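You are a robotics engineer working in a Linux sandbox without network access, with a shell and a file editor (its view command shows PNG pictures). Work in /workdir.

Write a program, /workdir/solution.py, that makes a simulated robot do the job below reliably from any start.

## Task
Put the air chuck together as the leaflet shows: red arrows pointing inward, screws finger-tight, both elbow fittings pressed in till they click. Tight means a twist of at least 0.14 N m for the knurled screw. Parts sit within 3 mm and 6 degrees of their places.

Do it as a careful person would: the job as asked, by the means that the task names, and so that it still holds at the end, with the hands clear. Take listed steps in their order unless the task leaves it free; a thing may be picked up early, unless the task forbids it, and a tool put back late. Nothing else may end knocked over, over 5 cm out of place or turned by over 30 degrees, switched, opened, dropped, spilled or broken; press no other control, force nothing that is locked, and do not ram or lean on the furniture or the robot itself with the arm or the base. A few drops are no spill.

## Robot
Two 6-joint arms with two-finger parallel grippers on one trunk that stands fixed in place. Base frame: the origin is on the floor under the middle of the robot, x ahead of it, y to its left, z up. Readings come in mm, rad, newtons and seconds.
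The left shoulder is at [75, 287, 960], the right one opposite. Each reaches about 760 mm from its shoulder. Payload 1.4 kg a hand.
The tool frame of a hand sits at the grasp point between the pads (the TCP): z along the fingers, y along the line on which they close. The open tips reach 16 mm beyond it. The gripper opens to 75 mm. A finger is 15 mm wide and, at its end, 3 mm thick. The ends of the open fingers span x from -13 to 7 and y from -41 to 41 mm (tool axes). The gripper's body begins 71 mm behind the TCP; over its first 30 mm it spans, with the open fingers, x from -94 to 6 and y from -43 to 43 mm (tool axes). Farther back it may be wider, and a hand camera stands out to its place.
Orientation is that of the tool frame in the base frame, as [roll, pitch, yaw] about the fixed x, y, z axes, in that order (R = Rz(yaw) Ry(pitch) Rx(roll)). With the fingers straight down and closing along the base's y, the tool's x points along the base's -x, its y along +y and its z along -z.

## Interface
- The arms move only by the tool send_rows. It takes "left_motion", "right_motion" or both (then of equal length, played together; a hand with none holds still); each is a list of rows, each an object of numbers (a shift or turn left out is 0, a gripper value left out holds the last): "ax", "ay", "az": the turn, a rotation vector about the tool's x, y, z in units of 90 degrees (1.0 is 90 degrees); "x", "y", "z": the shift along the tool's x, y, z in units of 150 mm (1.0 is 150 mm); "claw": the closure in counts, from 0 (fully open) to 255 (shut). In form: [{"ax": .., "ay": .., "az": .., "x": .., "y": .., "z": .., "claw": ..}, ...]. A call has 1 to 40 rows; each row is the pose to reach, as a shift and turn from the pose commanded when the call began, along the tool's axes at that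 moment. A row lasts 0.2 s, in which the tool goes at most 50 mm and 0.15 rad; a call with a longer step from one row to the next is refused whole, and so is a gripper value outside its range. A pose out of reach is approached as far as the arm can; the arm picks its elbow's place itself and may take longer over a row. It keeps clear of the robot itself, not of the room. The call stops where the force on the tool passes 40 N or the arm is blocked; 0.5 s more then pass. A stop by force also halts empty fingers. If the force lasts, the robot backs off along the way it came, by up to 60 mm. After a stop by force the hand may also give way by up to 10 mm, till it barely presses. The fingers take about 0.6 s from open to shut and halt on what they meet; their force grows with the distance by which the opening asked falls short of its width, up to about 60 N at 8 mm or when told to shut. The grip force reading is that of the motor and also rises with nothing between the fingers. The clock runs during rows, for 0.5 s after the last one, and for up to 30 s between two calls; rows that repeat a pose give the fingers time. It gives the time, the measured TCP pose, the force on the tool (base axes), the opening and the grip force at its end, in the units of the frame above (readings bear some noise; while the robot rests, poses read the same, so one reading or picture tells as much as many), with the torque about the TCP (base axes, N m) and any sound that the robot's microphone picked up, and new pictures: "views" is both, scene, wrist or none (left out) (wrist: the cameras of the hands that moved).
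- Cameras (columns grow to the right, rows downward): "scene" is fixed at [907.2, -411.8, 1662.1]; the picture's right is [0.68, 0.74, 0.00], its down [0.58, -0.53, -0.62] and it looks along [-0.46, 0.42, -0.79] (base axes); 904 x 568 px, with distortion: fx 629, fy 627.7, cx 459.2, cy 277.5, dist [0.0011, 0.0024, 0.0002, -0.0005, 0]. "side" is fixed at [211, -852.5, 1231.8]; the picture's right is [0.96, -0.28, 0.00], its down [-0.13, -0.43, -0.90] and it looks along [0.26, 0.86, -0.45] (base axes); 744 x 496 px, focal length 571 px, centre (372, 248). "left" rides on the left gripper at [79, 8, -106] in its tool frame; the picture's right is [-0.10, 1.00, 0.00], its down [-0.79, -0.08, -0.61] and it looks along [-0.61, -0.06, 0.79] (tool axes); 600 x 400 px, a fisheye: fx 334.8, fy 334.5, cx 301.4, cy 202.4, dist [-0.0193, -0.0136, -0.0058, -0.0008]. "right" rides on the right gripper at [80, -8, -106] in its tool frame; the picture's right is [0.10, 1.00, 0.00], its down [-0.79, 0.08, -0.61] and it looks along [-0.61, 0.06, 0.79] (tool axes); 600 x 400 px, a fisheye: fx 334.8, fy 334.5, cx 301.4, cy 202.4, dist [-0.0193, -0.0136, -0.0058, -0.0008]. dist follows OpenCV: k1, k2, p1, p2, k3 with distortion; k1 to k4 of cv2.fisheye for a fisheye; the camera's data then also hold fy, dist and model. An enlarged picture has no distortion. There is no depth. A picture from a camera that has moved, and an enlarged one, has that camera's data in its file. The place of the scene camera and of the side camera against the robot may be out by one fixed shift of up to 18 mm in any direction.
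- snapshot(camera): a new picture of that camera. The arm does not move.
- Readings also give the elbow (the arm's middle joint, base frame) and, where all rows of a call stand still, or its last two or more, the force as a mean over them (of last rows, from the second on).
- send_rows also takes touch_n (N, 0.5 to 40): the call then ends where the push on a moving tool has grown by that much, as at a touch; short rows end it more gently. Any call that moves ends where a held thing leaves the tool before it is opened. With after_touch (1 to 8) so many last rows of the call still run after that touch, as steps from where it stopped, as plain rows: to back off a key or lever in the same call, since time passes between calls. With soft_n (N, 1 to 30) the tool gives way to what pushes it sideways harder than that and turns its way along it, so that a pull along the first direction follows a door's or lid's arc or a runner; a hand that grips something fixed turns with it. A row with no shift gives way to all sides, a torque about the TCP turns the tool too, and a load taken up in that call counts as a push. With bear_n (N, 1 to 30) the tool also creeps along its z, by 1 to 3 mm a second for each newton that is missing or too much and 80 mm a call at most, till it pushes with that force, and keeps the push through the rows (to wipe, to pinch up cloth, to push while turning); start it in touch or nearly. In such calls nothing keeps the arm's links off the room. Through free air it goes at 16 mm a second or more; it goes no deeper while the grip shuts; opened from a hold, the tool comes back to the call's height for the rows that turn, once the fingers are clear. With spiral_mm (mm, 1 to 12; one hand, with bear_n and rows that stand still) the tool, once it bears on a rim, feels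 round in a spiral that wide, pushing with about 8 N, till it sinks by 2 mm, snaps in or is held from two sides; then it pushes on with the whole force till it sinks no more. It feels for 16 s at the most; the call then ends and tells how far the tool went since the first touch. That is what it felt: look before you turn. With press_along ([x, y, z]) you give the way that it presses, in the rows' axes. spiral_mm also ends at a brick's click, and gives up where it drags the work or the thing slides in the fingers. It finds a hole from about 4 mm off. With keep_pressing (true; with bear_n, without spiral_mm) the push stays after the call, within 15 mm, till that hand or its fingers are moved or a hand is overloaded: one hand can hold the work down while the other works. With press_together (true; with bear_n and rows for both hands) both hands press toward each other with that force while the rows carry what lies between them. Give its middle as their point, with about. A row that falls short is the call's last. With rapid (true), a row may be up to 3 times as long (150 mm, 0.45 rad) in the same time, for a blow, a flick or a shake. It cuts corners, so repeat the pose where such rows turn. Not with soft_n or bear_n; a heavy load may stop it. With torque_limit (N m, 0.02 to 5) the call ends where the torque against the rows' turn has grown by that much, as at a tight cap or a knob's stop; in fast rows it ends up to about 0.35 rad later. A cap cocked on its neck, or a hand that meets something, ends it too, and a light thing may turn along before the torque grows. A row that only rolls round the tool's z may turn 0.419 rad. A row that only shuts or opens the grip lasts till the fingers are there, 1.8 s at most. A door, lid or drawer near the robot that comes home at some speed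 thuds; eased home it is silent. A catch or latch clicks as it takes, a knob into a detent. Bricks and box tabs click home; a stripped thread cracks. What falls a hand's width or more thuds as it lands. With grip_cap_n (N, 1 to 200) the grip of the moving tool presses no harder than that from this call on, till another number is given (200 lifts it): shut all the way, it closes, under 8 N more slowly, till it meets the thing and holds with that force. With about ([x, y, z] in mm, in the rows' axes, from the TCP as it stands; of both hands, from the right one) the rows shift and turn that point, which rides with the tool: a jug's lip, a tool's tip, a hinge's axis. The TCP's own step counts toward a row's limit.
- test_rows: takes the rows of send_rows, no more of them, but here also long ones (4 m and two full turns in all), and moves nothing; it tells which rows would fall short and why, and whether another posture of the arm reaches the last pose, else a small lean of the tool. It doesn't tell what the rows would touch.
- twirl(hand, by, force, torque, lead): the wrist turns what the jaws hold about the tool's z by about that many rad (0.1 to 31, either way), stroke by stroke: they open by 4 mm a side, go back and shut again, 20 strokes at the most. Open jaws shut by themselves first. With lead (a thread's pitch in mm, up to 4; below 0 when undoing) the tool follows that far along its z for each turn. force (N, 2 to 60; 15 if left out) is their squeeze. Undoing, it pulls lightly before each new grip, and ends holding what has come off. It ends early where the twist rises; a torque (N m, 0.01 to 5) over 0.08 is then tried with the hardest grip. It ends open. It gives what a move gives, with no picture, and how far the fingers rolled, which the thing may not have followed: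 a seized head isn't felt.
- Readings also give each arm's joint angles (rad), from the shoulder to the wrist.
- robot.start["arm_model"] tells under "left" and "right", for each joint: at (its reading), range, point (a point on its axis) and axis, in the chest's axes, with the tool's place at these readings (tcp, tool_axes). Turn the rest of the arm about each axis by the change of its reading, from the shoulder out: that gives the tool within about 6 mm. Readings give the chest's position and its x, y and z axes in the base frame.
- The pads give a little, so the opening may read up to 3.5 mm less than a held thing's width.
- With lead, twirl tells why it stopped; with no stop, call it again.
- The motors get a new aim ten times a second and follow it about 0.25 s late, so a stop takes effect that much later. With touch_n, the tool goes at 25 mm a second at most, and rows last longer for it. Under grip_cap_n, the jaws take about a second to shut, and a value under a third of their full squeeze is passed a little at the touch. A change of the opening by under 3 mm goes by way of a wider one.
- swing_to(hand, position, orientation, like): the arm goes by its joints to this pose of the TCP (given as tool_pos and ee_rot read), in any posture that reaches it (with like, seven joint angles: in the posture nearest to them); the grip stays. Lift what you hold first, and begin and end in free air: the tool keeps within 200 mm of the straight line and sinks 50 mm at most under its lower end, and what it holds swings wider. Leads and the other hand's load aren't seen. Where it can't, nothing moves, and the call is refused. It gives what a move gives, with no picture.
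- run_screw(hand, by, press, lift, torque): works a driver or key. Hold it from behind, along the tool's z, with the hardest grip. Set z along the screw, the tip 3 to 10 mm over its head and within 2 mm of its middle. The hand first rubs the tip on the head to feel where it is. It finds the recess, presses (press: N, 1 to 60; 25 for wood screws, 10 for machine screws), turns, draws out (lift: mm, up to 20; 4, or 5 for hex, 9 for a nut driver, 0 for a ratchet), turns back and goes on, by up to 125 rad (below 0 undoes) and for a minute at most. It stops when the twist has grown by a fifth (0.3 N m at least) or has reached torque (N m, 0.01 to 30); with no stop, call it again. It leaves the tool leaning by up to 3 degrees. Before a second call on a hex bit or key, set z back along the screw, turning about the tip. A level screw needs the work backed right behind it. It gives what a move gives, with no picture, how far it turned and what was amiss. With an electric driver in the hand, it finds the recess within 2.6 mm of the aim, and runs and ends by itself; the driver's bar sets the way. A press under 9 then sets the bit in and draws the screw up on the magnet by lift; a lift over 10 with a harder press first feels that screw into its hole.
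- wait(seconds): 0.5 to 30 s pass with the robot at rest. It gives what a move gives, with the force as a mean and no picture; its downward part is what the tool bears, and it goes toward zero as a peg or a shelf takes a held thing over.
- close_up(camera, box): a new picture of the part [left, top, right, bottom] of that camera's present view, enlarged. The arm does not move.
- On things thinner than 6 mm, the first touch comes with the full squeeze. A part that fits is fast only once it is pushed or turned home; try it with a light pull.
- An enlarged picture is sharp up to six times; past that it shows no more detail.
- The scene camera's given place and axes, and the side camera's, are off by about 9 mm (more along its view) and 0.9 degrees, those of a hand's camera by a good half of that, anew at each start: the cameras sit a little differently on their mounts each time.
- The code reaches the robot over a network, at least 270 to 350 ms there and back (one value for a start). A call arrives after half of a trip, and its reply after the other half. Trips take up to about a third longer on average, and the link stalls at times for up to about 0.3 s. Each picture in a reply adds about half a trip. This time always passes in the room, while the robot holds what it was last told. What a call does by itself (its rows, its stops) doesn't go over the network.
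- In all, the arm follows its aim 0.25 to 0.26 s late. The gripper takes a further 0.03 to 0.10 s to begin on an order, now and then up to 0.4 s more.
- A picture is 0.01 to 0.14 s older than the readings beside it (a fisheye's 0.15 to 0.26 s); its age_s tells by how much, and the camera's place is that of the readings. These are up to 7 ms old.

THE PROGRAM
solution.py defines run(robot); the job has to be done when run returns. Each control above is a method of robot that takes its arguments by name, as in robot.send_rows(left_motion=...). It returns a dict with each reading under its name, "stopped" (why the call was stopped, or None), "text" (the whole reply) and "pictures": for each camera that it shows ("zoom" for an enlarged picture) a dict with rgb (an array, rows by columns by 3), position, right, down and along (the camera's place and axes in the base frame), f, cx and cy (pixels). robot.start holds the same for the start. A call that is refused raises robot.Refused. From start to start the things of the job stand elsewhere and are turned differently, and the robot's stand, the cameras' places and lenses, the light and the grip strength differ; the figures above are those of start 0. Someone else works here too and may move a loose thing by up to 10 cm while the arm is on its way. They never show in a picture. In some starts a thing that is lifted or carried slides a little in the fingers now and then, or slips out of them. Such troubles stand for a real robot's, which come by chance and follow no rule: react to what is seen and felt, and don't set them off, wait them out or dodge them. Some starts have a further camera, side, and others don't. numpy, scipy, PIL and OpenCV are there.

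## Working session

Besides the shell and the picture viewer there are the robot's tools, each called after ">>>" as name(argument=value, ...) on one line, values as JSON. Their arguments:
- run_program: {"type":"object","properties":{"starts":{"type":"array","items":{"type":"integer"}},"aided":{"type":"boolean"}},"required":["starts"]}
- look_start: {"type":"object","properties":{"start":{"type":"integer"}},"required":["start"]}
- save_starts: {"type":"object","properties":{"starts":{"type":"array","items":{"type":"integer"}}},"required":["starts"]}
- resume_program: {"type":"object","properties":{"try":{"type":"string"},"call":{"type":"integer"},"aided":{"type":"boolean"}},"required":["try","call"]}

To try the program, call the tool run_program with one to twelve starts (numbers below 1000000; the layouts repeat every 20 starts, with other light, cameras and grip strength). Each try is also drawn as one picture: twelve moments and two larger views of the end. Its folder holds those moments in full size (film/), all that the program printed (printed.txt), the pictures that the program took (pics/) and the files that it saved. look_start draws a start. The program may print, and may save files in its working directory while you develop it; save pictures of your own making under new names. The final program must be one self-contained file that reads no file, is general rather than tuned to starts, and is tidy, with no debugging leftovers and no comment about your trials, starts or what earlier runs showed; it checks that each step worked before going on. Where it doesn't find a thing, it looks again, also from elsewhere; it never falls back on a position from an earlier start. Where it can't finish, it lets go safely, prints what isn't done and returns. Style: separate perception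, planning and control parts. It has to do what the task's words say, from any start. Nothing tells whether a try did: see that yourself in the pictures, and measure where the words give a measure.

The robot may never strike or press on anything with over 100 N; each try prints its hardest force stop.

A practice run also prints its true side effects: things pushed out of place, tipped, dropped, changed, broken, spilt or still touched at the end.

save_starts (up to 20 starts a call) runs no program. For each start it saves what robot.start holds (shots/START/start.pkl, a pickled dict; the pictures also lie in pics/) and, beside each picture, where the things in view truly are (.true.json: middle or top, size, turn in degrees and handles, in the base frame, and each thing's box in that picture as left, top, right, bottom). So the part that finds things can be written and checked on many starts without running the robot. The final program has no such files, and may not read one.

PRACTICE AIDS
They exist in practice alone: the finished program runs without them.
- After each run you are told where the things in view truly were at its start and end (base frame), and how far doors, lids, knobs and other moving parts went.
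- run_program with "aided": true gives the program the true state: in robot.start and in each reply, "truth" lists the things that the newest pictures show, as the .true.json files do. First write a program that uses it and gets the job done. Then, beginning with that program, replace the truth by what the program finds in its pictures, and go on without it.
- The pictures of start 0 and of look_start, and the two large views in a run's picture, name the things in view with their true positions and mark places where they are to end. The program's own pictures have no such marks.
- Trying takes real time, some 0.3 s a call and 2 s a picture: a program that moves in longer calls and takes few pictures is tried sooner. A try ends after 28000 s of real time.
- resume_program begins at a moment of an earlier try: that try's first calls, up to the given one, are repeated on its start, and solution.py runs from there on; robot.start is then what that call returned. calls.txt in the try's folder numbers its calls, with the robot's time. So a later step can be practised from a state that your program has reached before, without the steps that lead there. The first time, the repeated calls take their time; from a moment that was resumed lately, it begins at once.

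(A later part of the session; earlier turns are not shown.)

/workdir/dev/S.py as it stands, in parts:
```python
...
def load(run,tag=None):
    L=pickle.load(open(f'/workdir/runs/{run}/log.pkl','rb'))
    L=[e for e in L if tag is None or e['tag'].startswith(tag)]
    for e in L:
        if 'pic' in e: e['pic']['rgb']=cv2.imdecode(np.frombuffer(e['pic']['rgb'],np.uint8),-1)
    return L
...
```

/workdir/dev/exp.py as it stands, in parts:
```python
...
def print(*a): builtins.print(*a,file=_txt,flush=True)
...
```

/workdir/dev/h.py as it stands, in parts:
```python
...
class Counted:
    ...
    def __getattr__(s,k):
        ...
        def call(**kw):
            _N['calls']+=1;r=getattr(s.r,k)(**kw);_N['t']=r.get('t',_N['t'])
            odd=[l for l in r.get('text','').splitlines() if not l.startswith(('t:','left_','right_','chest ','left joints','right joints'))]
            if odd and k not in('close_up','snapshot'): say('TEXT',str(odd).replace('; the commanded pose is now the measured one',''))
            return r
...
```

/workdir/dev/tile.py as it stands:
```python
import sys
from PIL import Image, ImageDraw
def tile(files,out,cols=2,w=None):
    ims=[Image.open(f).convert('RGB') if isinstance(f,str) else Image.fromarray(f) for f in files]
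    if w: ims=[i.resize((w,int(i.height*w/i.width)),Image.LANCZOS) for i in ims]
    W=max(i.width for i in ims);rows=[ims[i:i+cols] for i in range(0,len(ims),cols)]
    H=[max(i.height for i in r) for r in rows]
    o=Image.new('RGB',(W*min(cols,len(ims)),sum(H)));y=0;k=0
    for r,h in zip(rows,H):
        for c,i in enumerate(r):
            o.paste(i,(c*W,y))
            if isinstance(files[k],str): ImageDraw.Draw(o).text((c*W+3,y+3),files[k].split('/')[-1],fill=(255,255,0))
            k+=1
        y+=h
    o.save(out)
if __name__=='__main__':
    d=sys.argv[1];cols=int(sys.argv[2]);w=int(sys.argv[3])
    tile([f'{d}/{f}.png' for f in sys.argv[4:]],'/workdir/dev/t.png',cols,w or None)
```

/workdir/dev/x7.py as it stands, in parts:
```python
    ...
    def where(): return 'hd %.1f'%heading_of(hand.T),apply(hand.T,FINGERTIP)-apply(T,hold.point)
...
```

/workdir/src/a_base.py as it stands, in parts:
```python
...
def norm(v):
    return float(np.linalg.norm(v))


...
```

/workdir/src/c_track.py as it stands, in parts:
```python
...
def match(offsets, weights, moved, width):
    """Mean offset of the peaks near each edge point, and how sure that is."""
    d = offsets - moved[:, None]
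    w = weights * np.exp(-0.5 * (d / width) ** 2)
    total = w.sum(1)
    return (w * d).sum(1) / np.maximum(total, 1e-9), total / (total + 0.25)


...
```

```bash
cd /workdir; KEEP=zzz N=42 W=150 dev/L 023_start108 "\[599 " "survey|register|trim|look|shot|TEXT"; python - <<'E'
import pickle,numpy as np
np.set_printoptions(precision=2,suppress=True,linewidth=200)
for cp in ('done8','done9','done10'):
    s=pickle.load(open(f'/workdir/runs/023_start108/cp_{cp}.pkl','rb'));print(s['hands'][1]['leads']*1e3)
T=pickle.load(open('/workdir/runs/023_start108/trace.pkl','rb'))
for t in T:
    if t['side']=='right' and abs(t['q']-t['target']).max()>.03: print(t['q'],(t['aim']-t['target'])*1e3,(t['q']-t['target'])*1e3)
E
```

```text
599 screw at 0.85 [-0.07 -0.17 4.73]
599 poise [-1.51 0.91 0.2 ]
601 turn 85 -30 width 18.7 twist None [-2.84 0.62 3.08]
604 follow right err [5.45 41.21 -81.06 52.01 -3.96 -13.95] way [-1. 1. -1. 1. -1. -1.] run [-359.3 461.46 -988.09 1047.89 -1634.4 -1976.04]
605 screw at 0.89 [0.35 -0.19 4.3 ]
605 poise [-3.92 4.44 -1.97]
606 follow right err [2.78 4.72 -43.95 39.11 5.51 -10.32] way [-1. -1. 0.1 -1. 1. 1. ] run [-6.54 -6.77 -0.9 -13.42 3.99 12.15]
606 poise [-0.15 1.62 8.17]
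607 follow right err [2.43 1.39 -65.47 36.57 4.19 -2.86] way [-0.99 -1. 1. -1. -1. 1. ] run [0.01 -4.72 43.95 -38.74 0. 10.32]
607 poise [4.62 2.55 17.22]
608 follow right err [-0.72 7.26 -66.21 31.33 2.46 2.12] way [-0.99 -1. 1. -1. -1. 1. ] run [0.01 -4.08 65.48 -38.02 0. 2.86]
608 poise [5.99 0.19 14.61]
609 follow right err [0.37 -5.6 -56.69 20.29 0.42 -8.15] way [-0.27 -1. 1. -1. -1. -0.99] run [0.72 -7.26 66.21 -32.21 0. 0.01]
609 poise [7.81 2.14 19.97]
610 follow right err [1.09 11.64 -16.99 8.35 -2.36 -1.27] way [-0.64 -1. 1. -1. -1. 1. ] run [0.01 -6.05 56.69 -44.05 0. 8.15]
612 turn 85 -32 width 18.8 twist None [-5.56 -0.81 -0.83]
615 follow right err [1.25 24.55 -75. 21.37 -18.72 -13.66] way [-1. 1. -1. 1. -1. -1.] run [-362.31 490.08 -1047.24 1080.24 -1651.49 -2008.69]
616 screw at 0.88 [-0.17 -0.03 3.95]
616 poise [-4.02 4.24 -1.87]
617 follow right err [-1.82 -3.52 -15.89 -15.24 -23.05 -9.81] way [-1. 1. 1. 1. 1. 1.] run [-3.41 24.07 15.89 30.84 -0. -0. ]
617 poise [-8.91 -1.19 -14.1 ]
618 follow right err [6.48 -3.63 -26.95 -15.32 -15.42 -6.63] way [0.82 1. 1. 1. 1. 0.99] run [-0. 8.75 15.89 29.69 -0. -0.01]
618 poise [-7.72 1.71 -11.39]
619 follow right err [-1.41 -4.58 -16.19 -10.96 -12.01 -6.98] way [-1. 1. 1. 1. 1. 0.99] run [-1.99 8.98 26.95 30.69 -0. -0.01]
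619 poise [-10.28 0.15 -14.76]
620 follow right err [-0.59 1.85 -31.68 -4.17 -25.16 -15.13] way [-1. 1. 1. 1. 1. 0.99] run [-3.08 8.29 16.19 27.64 -0. -0.01]
620 poise [-9.45 0.65 -12.67]
621 follow right err [0.23 -7.08 -49.55 -3.04 -11.77 -13.7 ] way [-0.41 1. 1. 1. 1. 1. ] run [-0. 7.91 31.68 29.4 -0. -0. ]
623 turn 85 -34 width 18.3 twist 0.1 [-16.14 -3.56 -13.07]
626 follow right err [-3.6 -8.65 -68.19 -29.59 -39.66 -11.97] way [-1. 1. -1. 1. -1. -1.] run [-364.58 541.64 -1084.22 1143.75 -1670.73 -2078.51]
627 screw at 0.85 [-0.14 -0.04 3.51]
627 poise [-4.18 4.6 -1.88]
628 follow right err [-6.26 -40.27 -20.23 -49.46 -40.69 -22.45] way [-1. -1. 1. 1. 1. 1.] run [0. -6.57 68.19 75.37 43.25 10.33]
628 poise [-17.53 -3.65 -20.98]
629 follow right err [-8.51 -41.62 -3.4 -53.75 -43.09 -17.44] way [1. -1. 1. 1. 1. 1.] run [8.88 -19.26 20.23 18.99 40.69 22.45]
629 poise [-20.3 -3.64 -24.72]
630 FAILURE stopped in row 2 (right hand): force 40 N
631 follow left err [3.05 1.12 3.45 -4.1 -0.7 14.1 ] way [-1. -0.35 -1. 1. 1. 1. ] run [0. 0.65 -116.71 119.25 0.01 0. ]
632 follow right err [7.55 -52.31 31.08 -138.93 24.88 2.12] way [1. -1. 1. 1. 1. 1.] run [3.14 -16.91 29.1 137.86 1.09 1.2 ]
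633 follow left err [9.79 2.14 -0.63 2.63 2.41 18.39] way [-1. 1. 1. -1. -1. -1.] run [-13.33 8.54 110.76 -117.92 -5.58 -32.14]
635 follow right err [21.24 -8.94 32.39 35.08 40.95 40.96] way [-1. -1. 1. 1. 1. 1.] run [-237.78 -1357.89 1470.29 149.33 871.76 1088.31]
636 route cost 1.52
[[  5.22 -22.87 -10.83  -5.75  -3.29  -1.62]
 [  9.21   4.82   3.54  12.67  11.66   5.98]]
[[ -2.99 -17.66 -14.01  -0.98  -1.52 -10.21]
 [  6.61  14.18   6.79  20.72  22.11   1.95]]
[[ -2.91 -16.61 -12.08  -1.79  -0.06  -7.82]
 [  5.29  11.43   4.95  20.31  12.47   1.41]]
[0.23 1.14 0.41 1.08 1.68 0.3 ] [ 10.12   7.53 -18.48   9.93   9.39  11.79] [  0.89  10.69 -32.8   14.66   2.15   5.94]
[ 0.26  1.25  0.54  0.9   0.7  -1.04] [  0.68   2.23 -12.    18.77  12.3    8.95] [  2.08   4.45 -35.1   28.02   0.27  -0.01]
[ 0.26  1.3   0.48  0.93  0.7  -1.06] [ -0.56   5.66 -13.32  10.29   1.59  -1.99] [  5.45  41.21 -81.06  52.01  -3.96 -13.95]
[ 0.26  1.3   0.45  0.95  0.71 -1.05] [ -3.83 -31.05   3.4   -2.16  15.79   7.54] [  2.78   4.72 -43.95  39.11   5.51 -10.32]
[ 0.26  1.3   0.42  0.95  0.71 -1.05] [ -4.42 -33.88  10.55 -10.16   3.97  13.74] [  2.43   1.39 -65.47  36.57   4.19  -2.86]
[ 0.25  1.3   0.42  0.95  0.71 -1.04] [ -4.39 -34.71  18.55 -18.16   3.98  15.45] [ -0.72   7.26 -66.21  31.33   2.46   2.12]
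[ 0.26  1.29  0.43  0.94  0.7  -1.05] [  2.07 -39.07  26.55 -26.16   3.98  -1.13] [  0.37  -5.6  -56.69  20.29   0.42  -8.15]
[ 0.26  1.32  0.41  0.94  0.69 -1.06] [ -4.47  -8.16  10.68 -15.86   3.96  -1.59] [  1.25  24.55 -75.    21.37 -18.72 -13.66]
[ 0.26  1.34  0.4   0.96  0.68 -1.06] [-4.65 -9.12 58.   -2.18 15.17 12.2 ] [ -0.59   1.85 -31.68  -4.17 -25.16 -15.13]
[ 0.26  1.34  0.38  0.96  0.69 -1.06] [  0.68 -10.23  58.    -0.31  15.17  12.2 ] [  0.23  -7.08 -49.55  -3.04 -11.77 -13.7 ]
[ 0.26  1.34  0.36  0.94  0.66 -1.06] [-4.65 -5.98 22.    1.06  8.57  6.41] [ -3.6   -8.65 -68.19 -29.59 -39.66 -11.97]
[ 0.25  1.34  0.41  0.96  0.67 -1.07] [ -2.47 -39.    56.     7.06  17.17  13.51] [ -6.26 -40.27 -20.23 -49.46 -40.69 -22.45]
[ 0.25  1.34  0.43  0.96  0.66 -1.06] [ 12.27 -31.    58.    13.06  25.17  21.51] [ -8.51 -41.62  -3.4  -53.75 -43.09 -17.44]
[ 0.26  1.32  0.46  0.96  0.68 -1.06] [ 15.16 -23.    58.    19.06  33.17  29.51] [   7.55  -52.31   31.08 -138.93   24.88    2.12]
[ 0.04 -0.05  1.96  1.02  1.59  0.07] [ -2.84 -23.    58.    19.06  33.17  29.51] [21.24 -8.94 32.39 35.08 40.95 40.96]
[-0.03  0.23  2.25  0.1   1.55 -0.01] [ -4.84   9.89  50.   -13.74   6.57   4.71] [  8.35 -14.9   39.73  27.4   33.74  12.75]
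[-0.02  0.33  2.28 -0.04  1.55 -0.01] [ -6.09  17.89  42.   -21.74  -1.43  -2.94] [ 6.79 -9.87 37.88  9.28 26.77  6.94]
[-0.02  0.38  2.3  -0.1   1.59 -0.01] [-5.44 -8.14  6.   -3.12 31.67  0.37] [ 1.74 -5.09 11.28 12.16 37.14  0.77]
[-0.02  0.39  2.29 -0.11  1.59 -0.01] [-6.25 -8.14 -2.   -3.12 28.07 -4.73] [ 4.17 -4.35  3.15 14.65 35.98  4.38]
[0.46 1.01 0.81 0.71 1.64 0.13] [ 10.08   0.43  17.75 -38.    25.71  15.44] [ 11.34  19.58 -35.38  16.97  33.41  14.41]
[0.51 1.02 0.82 0.68 1.78 0.1 ] [  3.22  28.12  25.76 -44.47  26.2    0.3 ] [  7.09  -3.52 -24.88  10.16  35.61   7.33]
[0.55 0.87 1.19 0.29 1.92 0.14] [  5.86  34.42  45.92 -25.24  16.29   7.69] [  6.75   1.13   4.42 -10.07  30.89   7.01]
[0.5  0.89 1.13 0.36 1.76 0.08] [ -9.62  34.45  45.96 -24.88 -15.64  -2.45] [  1.99  -2.55 -10.43 -32.48  26.77   5.76]
[0.49 0.88 1.13 0.36 1.75 0.08] [ -9.58  35.98  50.65 -16.89 -15.59  -2.42] [ -0.54  -5.59  -1.78 -40.61  19.86   2.32]
[0.49 0.89 1.13 0.36 1.75 0.08] [ -5.42  39.34  51.46  -8.89 -15.6   -2.42] [ -0.68  -4.5   -3.4  -40.23  18.59   0.77]
[0.48 0.89 1.18 0.29 1.73 0.08] [ -9.68  18.92  16.97  45.78 -26.07  -2.51] [ -6.15  20.14  -2.43 -57.64   1.19   4.98]
[0.49 0.88 1.19 0.29 1.74 0.08] [  5.86  -2.67  42.33  50.17 -11.54  -2.52] [ -6.57  13.47   9.18 -62.93  12.5    3.41]
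[0.49 0.87 1.2  0.28 1.75 0.08] [  8.07 -10.67  53.7   50.17 -26.08  -4.56] [ -4.12   4.74  14.39 -67.04  18.98  -1.41]
[0.46 0.99 0.89 0.69 1.68 0.1 ] [ -2.57 -13.54  17.48  50.74 -37.79  -3.9 ] [  0.81   2.87   6.59  68.08 -10.34   1.62]
[0.47 0.98 0.93 0.66 1.69 0.1 ] [  5.3  -13.52  17.5   50.86 -36.78  -3.89] [-4.11 -4.29  4.92 54.91  4.81 -1.55]
[0.48 0.97 0.9  0.76 1.68 0.1 ] [  4.58 -10.89  17.54  51.26 -37.46  -3.91] [  7.18   2.92  14.97  55.92 -10.18   2.07]
[0.48 0.98 0.92 0.69 1.69 0.1 ] [-2.57 29.91 17.5  25.99  1.77 -3.89] [ 6.15 -0.37 -8.94 86.13 10.17  1.98]
[0.49 1.2  0.46 1.06 1.69 0.11] [  7.04 -10.74  47.58  29.34 -37.47  12.49] [  0.8  -55.59  27.5  -96.48 -17.66   3.62]
[ 0.    0.32  2.33 -0.15  1.54 -0.01] [ -6.26  38.7   47.56  -1.97 -37.98  -3.89] [ -1.06   1.    27.11 -29.2  -50.58  13.89]
[-0.    0.35  2.33 -0.22  1.54 -0.01] [-5.62 38.1  39.6   6.03 -2.77 -9.6 ] [  1.54 -14.35  11.18 -47.58 -45.46  12.01]
[ 0.    0.28  2.36 -0.2   1.46  0.05] [  0.43  -5.03  14.88  38.4  -34.08  17.43] [  2.45  21.59  31.22 -25.58 -44.85  26.56]
[ 0.01 -0.06  1.99  0.96  1.52  0.01] [  7.31  -5.03  14.88  38.4    5.13 -11.37] [ -8.22 -18.68  61.49 -23.63 -32.5  -14.92]
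[0.01 0.36 2.12 0.1  1.52 0.04] [-0.18 51.51 36.65 21.6   7.33 13.43] [ -0.56  38.43  29.02  -8.68 -24.95  20.96]
[0.46 0.83 1.33 0.13 1.62 0.13] [ 6.5  57.39 18.74 20.88 26.83  6.75] [  1.04  14.85   1.55 -66.83  -0.18   8.06]
[0.46 0.81 1.33 0.15 1.6  0.12] [  5.88  49.39  18.74  22.88 -12.68 -10.51] [  0.49  -2.2    1.35 -51.2  -15.46  -1.14]
[0.46 0.81 1.33 0.15 1.62 0.12] [ 3.44 49.39 17.93 24.88 26.86 -3.42] [  4.78  -1.48   1.26 -51.     0.26   1.62]
[0.46 0.83 1.3  0.17 1.63 0.12] [ 5.88 50.28 16.01 20.98 34.09  1.91] [  5.09   6.84   3.68 -63.02   5.61   2.46]
[0.45 0.82 1.3  0.18 1.61 0.12] [-2.6  46.18 17.18 20.98 -3.78 -9.79] [ -1.53  -2.41   3.09 -55.46 -15.32  -2.5 ]
[0.45 0.82 1.31 0.17 1.62 0.12] [ 1.56 47.62 15.33 22.98 30.73  0.43] [  0.28  -3.16   8.1  -60.9   -5.76   4.75]
[0.45 0.85 1.26 0.22 1.64 0.12] [ 0.99 49.52 10.47 21.09 40.39  0.43] [  0.68  10.45   1.26 -53.62  19.13  -0.43]
[0.45 0.83 1.28 0.3  1.65 0.11] [11.86 41.13 11.61  9.05 -9.1   4.99] [-7.95 -1.07  3.53 35.46 21.87 -7.65]
[0.5  0.89 0.93 0.61 1.83 0.16] [ 11.12 -11.62  -9.3    8.56  20.84   8.65] [  3.25 -22.09  26.05 -31.79   5.4    0.34]
[ 0.01  0.38  2.36 -0.41  1.52  0.03] [ -4.95 -10.91   9.82 -20.97 -17.45 -14.39] [  2.01  20.06  -2.6  -46.01 -21.67  11.18]
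[ 0.01  0.42  2.36 -0.47  1.53  0.03] [ -5.25  38.49  11.43 -12.96  18.15 -18.49] [  3.16  11.03 -10.25 -55.84 -11.58   9.12]
[ 0.03  0.35  2.35 -0.47  1.51  0.06] [ 12.27 -20.72  -4.02  20.4    6.17  -5.5 ] [  9.44   6.6    7.4  -35.06  -9.87  10.69]
[-0.   -0.07  1.97  0.95  1.54 -0.  ] [ -5.73 -20.72  -4.02  20.4   25.24 -19.9 ] [-20.87 -32.58  38.38 -33.61 -14.4  -27.15]
[-0.21  0.41  2.03  0.12  1.39 -0.16] [  2.27  37.37  14.68   3.6  -11.57 -11.9 ] [  5.37  31.15   7.69 -23.12 -33.02  11.48]
[0.45 0.97 0.8  0.7  1.63 0.12] [ 12.17   7.54 -16.22  39.06  35.46   7.63] [  3.53 -42.07  14.87   4.3   18.85   1.9 ]
```

```bash
cd /workdir; for r in 100 101 102 103 104 105 106 107 108 109 110 111; do echo "== $r"; N=200 W=110 dev/L 023_start$r "=== SEAT 6" | sed -n '1,/SEAT 7/p' | grep -E "PLAN|gripped|measure|landed|swayed|bedded|INSPECT|FAIL" | grep -v "measure" | head -9; done
```

```text
== 100
286 PLAN ring left True tilt 0 hd -110 -129 [0. -74.1 1.5] 4.8 spare 5.5 1.6
292 gripped 3.9
306 landed [1.91 -0.24 0.1 ] [-0.78 -0.26 -0.14]
307 swayed [0.84 -0.98 -8.26] [-1.6 -0.53 -0.49]
308 bedded [0.57 0.75 -2.96] [-1.63 -0.49 -0.51]
314 INSPECT ring share 0.59 377 [0.1 1.81 3.54 -2.55 -0.58 -0. ]
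== 101
255 PLAN ring left True tilt 0 hd -110 -140 [0. -74.1 1.5] 4.8 spare 5.5 1.6
261 gripped 4.4
274 landed [-1.04 0.94 3.43] [-0.61 0.19 0.08]
275 swayed [-0.24 -0.5 -8.74] [-0.98 -0.04 0.09]
276 bedded [1.63 0.76 -2.87] [-1.15 0.11 -0.19]
282 INSPECT ring share 0.52 315 [-0.31 0.45 -0.29 0.37 0.39 0. ]
== 102
394 PLAN ring left True tilt 0 hd -100 -130 [0. -74.1 1.5] 4.8 spare 5.5 1.6
400 gripped 4.0
418 landed [-2.42 8.97 22.23] [2.11 1.34 -0.09]
419 swayed [0.57 -6.22 -0.47] [1.32 0.94 0.45]
420 swayed [0.72 -5.74 15.29] [1.18 0.2 0.89]
421 swayed [3.16 4.81 21.51] [3.41 -0.7 0.78]
434 landed [0.38 5.27 31.97] [2.63 -0.21 0.08]
435 swayed [0.02 -5.15 -1.72] [1.78 -0.43 0.36]
436 swayed [1.01 -4.42 12.68] [1.76 -1.01 1.01]
== 103
265 FAILURE no grip takes the ring to its seat
== 104
325 PLAN ring left True tilt 0 hd -100 -130 [0. -74.1 1.5] 4.8 spare 5.5 1.6
334 gripped 4.8
347 landed [-2.05 1.57 6.12] [-0.11 0.36 0.28]
348 swayed [1.28 -0.69 -7.84] [-0.63 0.26 0.16]
349 bedded [1.76 0.16 -1.79] [-0.77 0.32 -0.02]
356 FAILURE stopped in row 3 (left hand): force 40 N
374 FAILURE no loose ring is found
== 105
262 PLAN ring left True tilt 0 hd 80 70 [0. 74.1 1.5] 4.8 spare 5.5 1.6
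263 FAILURE stopped in row 7 (left hand): force 40 N
269 PLAN ring left True tilt 0 hd 80 70 [0. 74.1 1.5] 4.8 spare 5.5 1.6
278 gripped 3.7
294 landed [0.06 -0.3 -5.48] [0.64 -0.62 -0.12]
295 swayed [-0.99 0.98 -8.39] [0.94 -0.58 -0.21]
296 bedded [0.35 -0.56 -2.04] [0.94 -0.46 -0.12]
304 INSPECT ring share 0.73 342 [0.25 -0.89 -0.75 0.35 0.05 0. ]
== 106
333 PLAN ring left True tilt 0 hd -110 -140 [0. -74.1 1.5] 4.8 spare 5.5 1.6
339 gripped 4.5
349 landed [-2.18 0.23 -3.76] [-1. 0.84 0.01]
350 swayed [-0.43 0.29 -7.3 ] [-1.19 0.88 0.02]
351 bedded [-0.41 1.09 -1.01] [-1.18 1.15 -0.1 ]
359 INSPECT ring share 0.72 338 [-0.65 0.38 -0.84 -0.33 -0.27 -0. ]
== 107
295 PLAN ring left True tilt 0 hd -100 -130 [0. -74.1 1.5] 4.8 spare 5.5 1.6
301 gripped 4.8
314 landed [-0.02 -0.17 0.46] [-0.47 0.18 0.14]
315 swayed [-0.23 -1.6 -4.76] [-0.99 0.14 -0.01]
316 bedded [-0.53 -1.35 1.15] [-1.16 0.02 0.19]
324 INSPECT ring share 0.67 345 [0.45 -0.72 0.28 -0.43 -0.69 -0. ]
== 108
280 PLAN ring left True tilt 0 hd 90 79 [0. 74.1 1.5] 4.8 spare 5.5 1.6
286 gripped 4.9
301 landed [1.48 3.44 1.39] [-0.19 -0.79 -0.25]
302 swayed [1.39 2.86 -6.37] [0.47 -0.99 -0.26]
303 bedded [1.14 1.47 -0.86] [0.23 -0.91 -0.24]
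311 INSPECT ring share 0.63 338 [-0.49 -0.2 -0.06 -0.31 0.46 0. ]
== 109
273 PLAN ring left True tilt 0 hd 90 71 [0. 74.1 1.5] 4.8 spare 5.5 1.6
289 gripped 0.0
291 FAILURE the ring is not in the fingers
297 PLAN ring left True tilt 0 hd 90 71 [0. 74.1 1.5] 4.8 spare 5.5 1.6
303 gripped 3.8
312 landed [-1.47 -2.59 5.8 ] [-0.16 0.16 -0.32]
313 swayed [1.47 1.3 -8.69] [0.46 0.06 -0.19]
314 bedded [0.78 0.34 -3.04] [0.73 -0.02 -0.03]
320 INSPECT ring share 0.76 321 [0.72 0.23 -0.62 0.33 0.49 -0. ]
== 110
321 PLAN ring left True tilt 0 hd -110 -140 [0. -74.1 1.5] 4.8 spare 5.5 1.6
333 gripped 4.0
349 landed [-1.21 1.78 2.04] [-0.34 -0.28 0.3 ]
350 swayed [1.82 1.15 -3.82] [-0.45 0.16 -0.01]
351 bedded [0.02 0.22 1.31] [-0.29 0.32 -0.2 ]
357 INSPECT ring share 0.55 321 [0.44 -0.23 -0.33 0.12 -0.06 -0. ]
== 111
315 PLAN ring left True tilt 0 hd 90 70 [0. 74.1 1.5] 4.8 spare 5.5 1.6
330 gripped 3.6
345 landed [-1.25 -3.65 3.45] [0.09 0.12 -0.05]
346 swayed [2.37 0.84 -7.74] [0.59 0.08 0.15]
347 bedded [-0.27 0.4 -2.13] [0.83 -0.07 0.01]
355 INSPECT ring share 0.62 400 [-0.86 -2.94 3.2 3.25 -0.64 -0. ]
```

```bash
cd /workdir; grep -B7 "FAILURE the chuck is not" runs/023_start{102,106,110}/log.txt | grep -E "register|watch|FAIL|shot" | cut -c10-130 | sed -E 's/ +/ /g'; N=60 W=130 dev/L 023_start107 "=== SEAT 14" "survey|register|trim" | sed -n '1,/SEAT 15/p' | head -48
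```

```text
start102/log.txt-[353 1018] register left share 0.96 40 corr [1.37 1.31 1.28] [ 0.21 -0.32 -0.01]
start102/log.txt-[353 1018] shot 78 register
start102/log.txt:[353 1018] FAILURE the chuck is not recognised
start106/log.txt-[281 795] register left share 0.96 56 corr [ 0.66 1.4 -0.88] [-0.12 -0.16 0.02]
start106/log.txt-[281 795] shot 60 register
start106/log.txt:[281 795] FAILURE the chuck is not recognised
start110/log.txt-[263 767] register left share 0.98 45 corr [ 2.07 0.43 -0.82] [-0.04 -0.3 -0.05]
start110/log.txt-[263 767] shot 54 register
start110/log.txt:[263 767] FAILURE the chuck is not recognised
start110/log.txt-[1003 3005] register right share 0.00 0 corr [0. 0. 0.] [0. 0. 0.]
start110/log.txt-[1003 3005] shot 142 register
start110/log.txt:[1003 3005] FAILURE the chuck is not recognised
977 === SEAT 14
977 PLAN block right True tilt 28 hd 86 0 [0. 0. 11.] 24 spare 5.5 4.7
979 look block share 0.97 119 moved [0.34 -2.09 0.06] yaw -6.5
982 look block share 0.94 88 moved [2.68 -0.07 0.82] yaw -7.9
982 grasp off [4.97 -8.76 11.28] [2.3 0.74 -0.33]
985 look block share 0.96 94 moved [2.76 2.67 -1.55] yaw -3.9
985 grasp off [-1.02 -13.25 10.86] [0.4 -0.65 -5.44]
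988 look block share 0.19 96 moved [-4.1 -0.03 -1.94] yaw 1.5
988 FAILURE the block is not where it was
994 PLAN block right True tilt 28 hd 90 0 [0. 0. 11.] 24 spare 5.5 4.7
996 look block share 0.98 119 moved [1.66 -0.97 -0.22] yaw -2.3
999 look block share 0.98 93 moved [2.28 2.12 -0.22] yaw -2.9
999 grasp off [6.29 -11.55 11. ] [2.05 0.73 -0.82]
1002 look block share 0.98 93 moved [1.3 1.46 -0.76] yaw -1.9
1002 grasp off [7.23 -13.35 11.07] [1.7 0.75 -2.62]
1005 look block share 0.46 91 moved [2.28 6.83 -1.22] yaw 0.7
1005 FAILURE the block is not where it was
1011 PLAN block right True tilt 28 hd 91 0 [0. 0. 11.] 24 spare 5.5 4.7
1013 look block share 0.98 119 moved [2.11 0.35 0.58] yaw -1.2
1016 look block share 0.97 92 moved [2.48 0.44 -0.34] yaw -0.6
1016 grasp off [7.79 -13.32 10.82] [1.52 0.75 -2.19]
1019 look block share 0.77 61 moved [3.68 2.68 0.5 ] yaw -1.7
1019 grasp off [-4.1 -6.53 -8.02] [1.14 0.16 1.15]
1022 look block share 0.88 94 moved [-0.6 8.95 -3.92] yaw -1.3
1022 grasp off [-1.4 2.17 2.45] [-0.39 0.17 -0.26]
1025 look block share 0.77 61 moved [0.6 5.52 -2.15] yaw -7.3
1025 grasp off [-6.14 -6.02 -4.55] [3.93 -0.4 4.72]
1027 gripped 23.0
1032 measure share 0.64 104 change [0.37 -3.77 1.51 -2.77 0.27 -1.12]
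1033 approach off [0.95 -1.05] turn [0.37 0.18 0.3 ] height 0.0
1035 approach off [0.94 -1.25] turn [-0.08 -0.34 -0.33] height 0.9
1037 approach off [0.59 -0.71] turn [-0.07 0.17 0.29] height 4.3
1039 measure share 0.69 109 change [0.12 -0.11 0.43 1.44 -3.31 0.51]
1044 landed [0.81 0.64 0.18] [0.92 -2.87 0.19]
1045 swayed [-0.43 0.52 -0.32] [1.03 -2.94 -0.09]
1046 swayed [-1.35 1.53 -0.06] [1.54 -2.91 -0.34]
1047 swayed [-4.56 5.41 0.03] [2.71 -2.08 -0.37]
1051 measure share 0.60 107 change [2.7 0.18 0.75 3.36 -2.87 0.49]
1052 approach off [-0.13 0.7 ] turn [0.06 0.08 0.44] height 5.4
1054 measure share 0.69 110 change [0.93 -1.25 1.39 4.77 -1.08 -0.48]
1057 landed [-0.96 2.57 3.65] [5.4 -1.2 -0.86]
1058 swayed [-1.28 3.16 3.16] [6.03 -0.91 -1.06]
1059 swayed [-2.48 5.16 3.15] [7.18 -0.61 -1.28]
1060 swayed [-4.06 6.03 3.08] [8.7 -0.15 -1.4 ]
1064 measure share 0.66 112 change [-0.32 1.73 -1.2 -0.74 -0.67 0.46]
1065 approach off [-0.38 0.07] turn [0.39 0.27 0.1 ] height 5.3
1067 measure share 0.69 118 change [0.65 -2.03 0.2 -3.27 0.16 0.31]
1070 landed [0.24 1.59 3.31] [-2.79 0.04 0.13]
```

```bash
cd /workdir; KEEP=zzz N=14 W=130 dev/L 023_start107 "=== SEAT 14" "register|trim"; grep -E "survey \(" runs/023_start107/log.txt | cut -c1-900 | sed -n '2p;4p' ; grep -E "shot" runs/023_start107/log.txt | sed -n '/\[979/,/\[994/p'
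```

```text
977 === SEAT 14
977 route cost 1.37
977 PLAN block right True tilt 28 hd 86 0 [0. 0. 11.] 24 spare 5.5 4.7
978 follow right err [-3.25 24.34 -16.33 40.97 1.25 -5.16] way [-1. 1. 1. -1. -1. -1.] run [-823.63 44.6 970.73 -104.11 -959.23 -2
979 look block share 0.97 119 moved [0.34 -2.09 0.06] yaw -6.5
979 shot 140 look
980 follow right err [1.57 21.13 -13.61 34.8 -3.45 1.34] way [-1. 1. 1. -1. -1. 1.] run [-1. 29.3 79.97 -180.19 -2.03 53.39]
981 follow right err [-6.94 -24.34 -25.69 88.8 -12.63 -0.76] way [-1. 1. 1. -1. 1. -0.34] run [-1.57 39.62 44.07 -124.76 5.84 -1.3
982 look block share 0.94 88 moved [2.68 -0.07 0.82] yaw -7.9
982 shot 141 look
982 grasp off [4.97 -8.76 11.28] [2.3 0.74 -0.33]
983 follow right err [0.86 12.63 -17.02 32.56 9.88 -2.05] way [-1. -1. -1. 1. 1. -0.34] run [-3.75 -15.73 -8.61 21.77 -0. -0. ]
984 follow right err [-7.08 -20.06 -16.43 86.41 11.48 3.45] way [1. 1. 1. -1. 1. 1.] run [12.49 25.63 50.13 -152.87 2.78 30.04]
985 look block share 0.96 94 moved [2.76 2.67 -1.55] yaw -3.9
[40 113] survey ('spring', 1.02, 406.0, 408.0, 754.0, 0) ('spring', 1.02, 406.0, 352.0, 755.0, 0) ('spring', 1.0, 407.0, 297.0, 755.0, 0) ('slide', 0.72, 428.0, 238.0, 757.0, 4) ('slide', 0.72, 428.0, 186.0, 757.0, -4) ('ring', 1.04, 627.0, 250.0, 749.0, 0) ('piston', 0.48, 665.0, 409.0, 738.0, 0) ('cover', 0.82, 628.0, -216.0, 749.0, 22) ('screw', 0.98, 454.0, -321.0, 743.0, 0) ('screw', 0.98, 450.0, -390.0, 743.0, 0) ('screw', 0.98, 457.0, -251.0, 743.0, 0) ('screw', 0.97, 460.0, -181.0, 743.0, 0) ('elbow', 0.81, 394.0, -395.0, 756.0, -3) ('elbow', 0.8, 397.0, -345.0, 755.0, -4) ('block', 0.84, 399.0, -295.0, 755.0, -4) ('block', 0.81, 403.0, -207.0, 755.0, 172) ('block', 0.75, 400.0, -252.0, 756.0, 0)
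[994 2914] survey ('elbow', 0.8, 394.0, -396.0, 756.0, -3) ('elbow', 0.79, 396.0, -346.0, 756.0, -4) ('block', 0.84, 410.0, -289.0, 756.0, 0)
[979 2875]    shot 140 look
[982 2882]    shot 141 look
[985 2888]    shot 142 look
[988 2894]    shot 143 look
[992 2906]    shot 144 survey
[994 2914]    shot 145 survey
```

```bash
cd /workdir; python - <<'E'
import pickle,numpy as np,glob
np.set_printoptions(precision=0,suppress=True,linewidth=200)
M=[];H=[]
for r in range(100,112):
    for f in glob.glob(f'/workdir/runs/023_start{r}/cp_done*.pkl'):
        s=pickle.load(open(f,'rb'))
        for h in s['hands']: M.append(h['leads'].mean(0)*1e3);H.append((h['leads'][1]-h['leads'][0])*500)
for p in (2,10,25,50,75,90,98): print(p,np.percentile(M,p,axis=0),np.percentile(H,p,axis=0))
for cp in ('done11','done12','done13'):
    s=pickle.load(open(f'/workdir/runs/023_start107/cp_{cp}.pkl','rb'));print(s['hands'][1]['leads']*1e3)
E
dev/T 3 400 023_start107:140,141,142
```

```text
2 [ -8. -13. -16. -19. -10. -22.] [ 2. 10.  3.  2.  6.  2.]
10 [ -3.  -7. -11.  -9.  -6. -10.] [ 3. 12.  3.  3.  8.  4.]
25 [-1. -3. -7. -4. -2. -3.] [ 4. 13.  5.  5.  9.  5.]
50 [-0.  0. -1. -0. -0. -0.] [ 5. 14.  7.  7. 10.  7.]
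75 [1. 3. 4. 4. 1. 2.] [ 6. 16.  8.  9. 12.  8.]
90 [ 2.  7. 11. 10.  4.  8.] [ 8. 17. 10. 11. 13. 10.]
98 [ 3. 20. 18. 18.  9. 14.] [ 9. 21. 14. 13. 16. 13.]
[[ -5. -24. -13.  -9.  -9.   2.]
 [  5.  12.  18.   9.  17.  26.]]
[[ -5. -19. -23.   1.  -5.   3.]
 [  5.  18.  -3.  14.  17.  22.]]
[[ -4. -14. -27.  27.  -9.   5.]
 [  4.  28.  -1.  53.  15.  18.]]
```

View /workdir/dev/t.png

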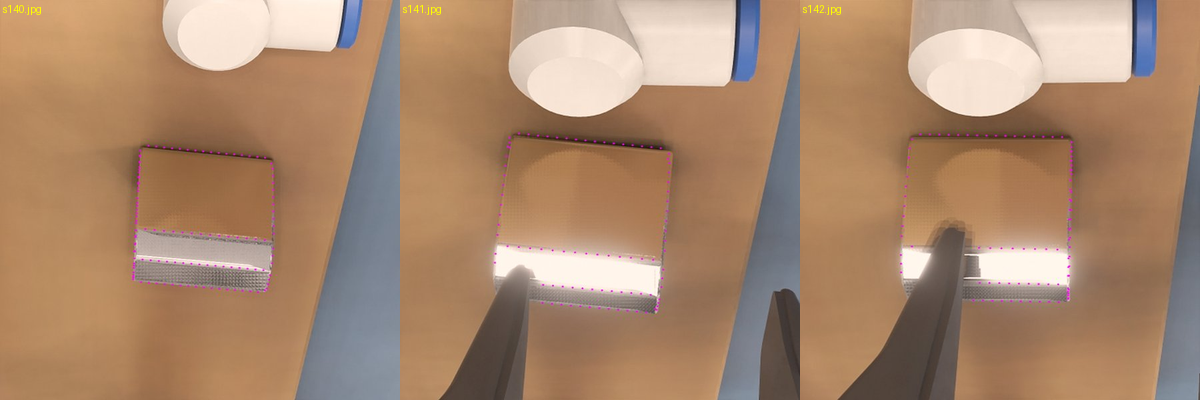

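```bash
cd /workdir/dev; cat > a2.py <<'E'
from S import *
np.set_printoptions(precision=1,suppress=True,linewidth=200)
rows=[]
for r in range(100,112):
    for t in pickle.load(open(f'/workdir/runs/023_start{r}/trace.pkl','rb')):
        if t['free'] and t['q'][2]>.66: rows.append((r,t['side']=='left',t['q'],(t['aim']-t['lead']-t['q'])*1e3,t['way'],t['run']*1e3,(t['q']-t['target'])*1e3,t['load'] is not None,t['pace']))
R,L,Q,lag,way,run,err,load,pace=[np.array(a) for a in zip(*rows)]
mad=lambda a:1.48*np.median(np.abs(a-np.median(a)))
for j in range(6):
    ok=(np.abs(run[:,j])>15)&(np.abs(way[:,j])>.99)
    out=[];res=np.zeros(len(R))
    for r in range(100,112):
        for l in (0,1):
            m=[np.median(lag[ok&(R==r)&(L==l)&(way[:,j]*w>0),j]) for w in(-1,1)]
            out.append(((m[0]+m[1])/2,(m[1]-m[0])/2))
            s=(R==r)&(L==l);res[s]=lag[s,j]-np.where(way[s,j]>0,m[1],m[0])
    out=np.array(out)
    fixed=lag[:,j]-way[:,j]*np.median(out[:,1])-np.median(out[:,0])
    print('j',j+1,'n',ok.sum(),'mid %.1f sd %.1f'%(out[:,0].mean(),out[:,0].std()),'half %.1f sd %.1f'%(out[:,1].mean(),out[:,1].std()),'| mad err learned %.1f fixed %.1f per-start %.1f'%(mad(err[ok,j]),mad(fixed[ok]),mad(res[ok])),'| p95',np.percentile(abs(err[ok,j]),95).round(1),np.percentile(abs(fixed[ok]),95).round(1),np.percentile(abs(res[ok]),95).round(1),
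      'by run',[ (a,round(float(np.median((lag[:,j]*way[:,j])[ok&(abs(run[:,j])>a)&(abs(run[:,j])<b)])),1)) for a,b in((15,40),(40,150),(150,9999))])
E
python a2.py
```

```text
j 1 n 1474 mid -0.1 sd 0.8 half 4.8 sd 0.7 | mad err learned 2.1 fixed 2.2 per-start 2.0 | p95 6.2 7.2 7.0 by run [(15, 5.1), (40, 4.9), (150, 4.8)]
j 2 n 2125 mid -1.0 sd 2.3 half 14.5 sd 1.0 | mad err learned 5.6 fixed 6.7 per-start 6.4 | p95 16.9 20.5 18.9 by run [(15, 16.6), (40, 13.7), (150, 13.3)]
j 3 n 2169 mid 1.7 sd 3.9 half 6.2 sd 2.0 | mad err learned 8.4 fixed 8.9 per-start 8.4 | p95 25.5 33.6 31.2 by run [(15, 7.4), (40, 8.5), (150, 6.0)]
j 4 n 2317 mid -2.5 sd 3.1 half 7.4 sd 2.3 | mad err learned 7.3 fixed 9.0 per-start 8.7 | p95 20.7 27.2 26.0 by run [(15, 7.7), (40, 10.0), (150, 7.4)]
j 5 n 1435 mid -0.3 sd 1.4 half 10.2 sd 1.0 | mad err learned 4.2 fixed 4.3 per-start 4.2 | p95 12.7 12.8 12.3 by run [(15, 9.4), (40, 9.0), (150, 10.1)]
j 6 n 1534 mid 0.7 sd 3.9 half 6.4 sd 1.5 | mad err learned 3.7 fixed 5.7 per-start 5.5 | p95 9.5 17.0 13.7 by run [(15, 6.6), (40, 4.8), (150, 6.6)]
```

```bash
cd /workdir; for r in 102 103 108 109; do grep -E "gripped|LOST|left the tool'|left the tool\"|shot.*lost" runs/023_start$r/log.txt | grep -B1 -A3 "TEXT.*left the tool" | grep -v "^--" | sed -E "s/ +/ /g; s/; the commanded pose is now the measured one//" | cut -c1-200 | sed "s/^/$r /"; done; grep -h "measure share" runs/023_*/log.txt | wc -l
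```

```text
102 [270 757] gripped 14.8
102 [271 760] TEXT ['stopped in row 9 (left hand): the held thing left the tool']
102 [271 760] LOST slide [439.55 284.68 791.4 ] [-116.79 284.34 -12.27] 
102 [277 779] shot 60 lost
102 [280 792] shot 61 lost
102 [484 1392] gripped 53.6
102 [491 1418] TEXT ['stopped in row 8 (right hand): the held thing left the tool']
102 [492 1421] LOST cover [565.18 8.95 826.95] [ 8.5 8.46 23.28] 
102 [498 1442] shot 115 lost
102 [501 1453] shot 116 lost
103 [236 667] gripped 14.9
103 [238 673] TEXT ['stopped in row 10 (right hand): the held thing left the tool']
103 [239 676] LOST slide [445.63 1.95 842.46] [-125.98 17.91 39.84] 
103 [245 692] shot 49 lost
103 [248 703] shot 50 lost
108 [174 511] gripped 15.2
108 [175 514] TEXT ['stopped in row 9 (left hand): the held thing left the tool']
108 [175 514] LOST slide [440.13 195.4 788.04] [-127.08 205.04 -14.23] 
108 [181 533] shot 34 lost
108 [184 546] shot 35 lost
108 [327 975] gripped 52.3
108 [330 986] TEXT ['stopped in row 11 (right hand): the held thing left the tool']
108 [331 988] LOST cover [ 625.35 -153.04 842.67] [ 67.15 -138.45 40.4 ] 
108 [337 1005] shot 71 lost
108 [340 1016] shot 72 lost
108 [351 1072] gripped 53.5
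108 [353 1078] TEXT ['stopped in row 6 (right hand): the held thing left the tool']
108 [354 1080] LOST cover [ 629.81 -143.26 845.11] [ 71.36 -128.55 42.84] 
108 [360 1097] shot 77 lost
108 [363 1108] shot 78 lost
108 [890 2557] gripped 17.6
108 [905 2597] TEXT ['stops so far: 2, the hardest at 40 N', 'stopped in row 10 (right hand): the held thing left the tool']
108 [906 2600] LOST screw [610.76 -51.1 819.41] [ 49.91 -36.92 17.13] 
108 [962 2751] gripped 11.3
108 [1019 2878] gripped 23.0
109 [146 427] gripped 45.2
109 [147 430] TEXT ['stopped in row 10 (left hand): the held thing left the tool']
109 [147 430] LOST piston [588.11 430.55 791.44] [ 37.04 420.83 -11.12] 
109 [153 444] shot 26 lost
109 [165 506] gripped 45.3
465
```

```bash
cd /workdir; python - <<'E'
import re,glob,numpy as np
# in-hand changes between successive measures (slides in the fingers), and time per seat
T={}
for r in range(100,112):
    L=open(f'runs/023_start{r}/log.txt').read().splitlines();kind=None;last=None;n=0
    for l in L:
        m=re.match(r'\[(\d+) (\d+)\] (.*)',l)
        if not m: continue
        c,t,s=int(m[1]),int(m[2]),m[3]
        if s.startswith('PLAN'): kind=s.split()[1];n=0
        if s.startswith('=== SEAT'):
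            if last: T.setdefault(last[0],[]).append((t-last[1],c-last[2]))
            last=(int(s.split()[2]),t,c)
        if 'measure share' in s:
            v=np.array(s.split('[')[1].strip(' ]').split(),float);n+=1
            if np.linalg.norm(v[:3])>4 or np.linalg.norm(v[3:])>5: print(r,c,kind,n,s.split('share')[1][:9],v.round(1).tolist())
print({k:np.median(v,0).astype(int).tolist() for k,v in T.items()})
E
```

```text
101 266 ring 1  0.62 368 [5.1, -0.6, -0.4, -1.2, 0.5, -3.1]
102 406 ring 1  0.67 364 [5.2, -0.5, 1.5, 1.1, 0.7, -3.2]
105 283 ring 1  0.70 388 [6.3, 0.2, -1.0, 0.6, 0.1, 3.8]
106 270 slide 4  0.85 213 [-3.3, 1.8, 1.6, -0.1, -0.5, -0.1]
106 344 ring 1  0.61 353 [5.3, -0.8, 1.8, 0.3, 0.4, -3.4]
107 947 block 1  0.69 117 [-0.4, 1.7, 4.1, -8.1, -0.7, -0.3]
107 952 block 2  0.55 113 [0.7, 0.3, -5.3, 1.3, -3.3, 0.1]
107 968 block 4  0.81 94  [-0.3, -0.6, -5.4, -2.7, 0.0, 0.8]
107 1032 block 1  0.64 104 [0.4, -3.8, 1.5, -2.8, 0.3, -1.1]
107 1080 block 8  0.67 127 [2.3, -2.0, -1.6, -4.9, -3.7, 0.9]
107 1143 block 1  0.60 156 [0.6, -4.4, 2.0, 2.5, -0.4, 0.0]
108 389 cover 1  0.86 119 [-4.0, 1.1, 0.6, -0.4, 0.1, 2.5]
108 657 screw 1  0.73 148 [-0.9, 3.7, 1.0, 7.4, 0.5, 0.1]
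108 761 screw 1  0.76 137 [0.6, -1.8, -0.4, -3.1, 4.1, -0.2]
111 294 slide 3  0.68 239 [-4.7, -1.0, -4.4, -0.8, 9.8, 0.6]
111 302 slide 4  0.85 227 [3.0, 0.9, 5.1, 0.7, -10.6, -0.7]
{0: [89, 26], 1: [119, 44], 2: [85, 30], 3: [77, 27], 4: [158, 59], 5: [144, 51], 6: [93, 33], 7: [88, 33], 8: [448, 147], 9: [436, 143], 10: [408, 128], 11: [388, 120], 12: [72, 32], 13: [72, 29], 14: [84, 33], 15: [75, 31], 16: [66, 29]}
```

```bash
cd /workdir; dev/T 4 380 023_start102:60,115,116 023_start103:49 023_start108:34,71,77 023_start109:26; N=30 W=130 dev/L 023_start102 "=== SEAT 7" "survey|register|trim|look" | head -12
```

```text
475 === SEAT 7
475 PLAN cover right True tilt 24 hd 1 -10 [-8.25 -46.78 4.5 ] 55 spare 3.6 3.5
480 grasp off [1.34 0.47 1.93] [-0.14 0.26 0.2 ]
483 grasp off [1.32 0.02 0.05] [0.03 0.29 -0.09]
484 gripped 53.6
490 measure share 0.86 1220 change [2.75 0.09 1.44 0.07 -0.18 -2.16]
491 TEXT ['stopped in row 8 (right hand): the held thing left the tool']
491 FAILURE stopped in row 8 (right hand): the held thing left the tool
492 LOST cover [565.18 8.95 826.95] [8.5 8.46 23.28] 
495 CHECKPOINT lost495 real 2337 cpu 251
518 FAILURE no loose cover is found
518 GIVEUP 7 the cover could not be fitted
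```

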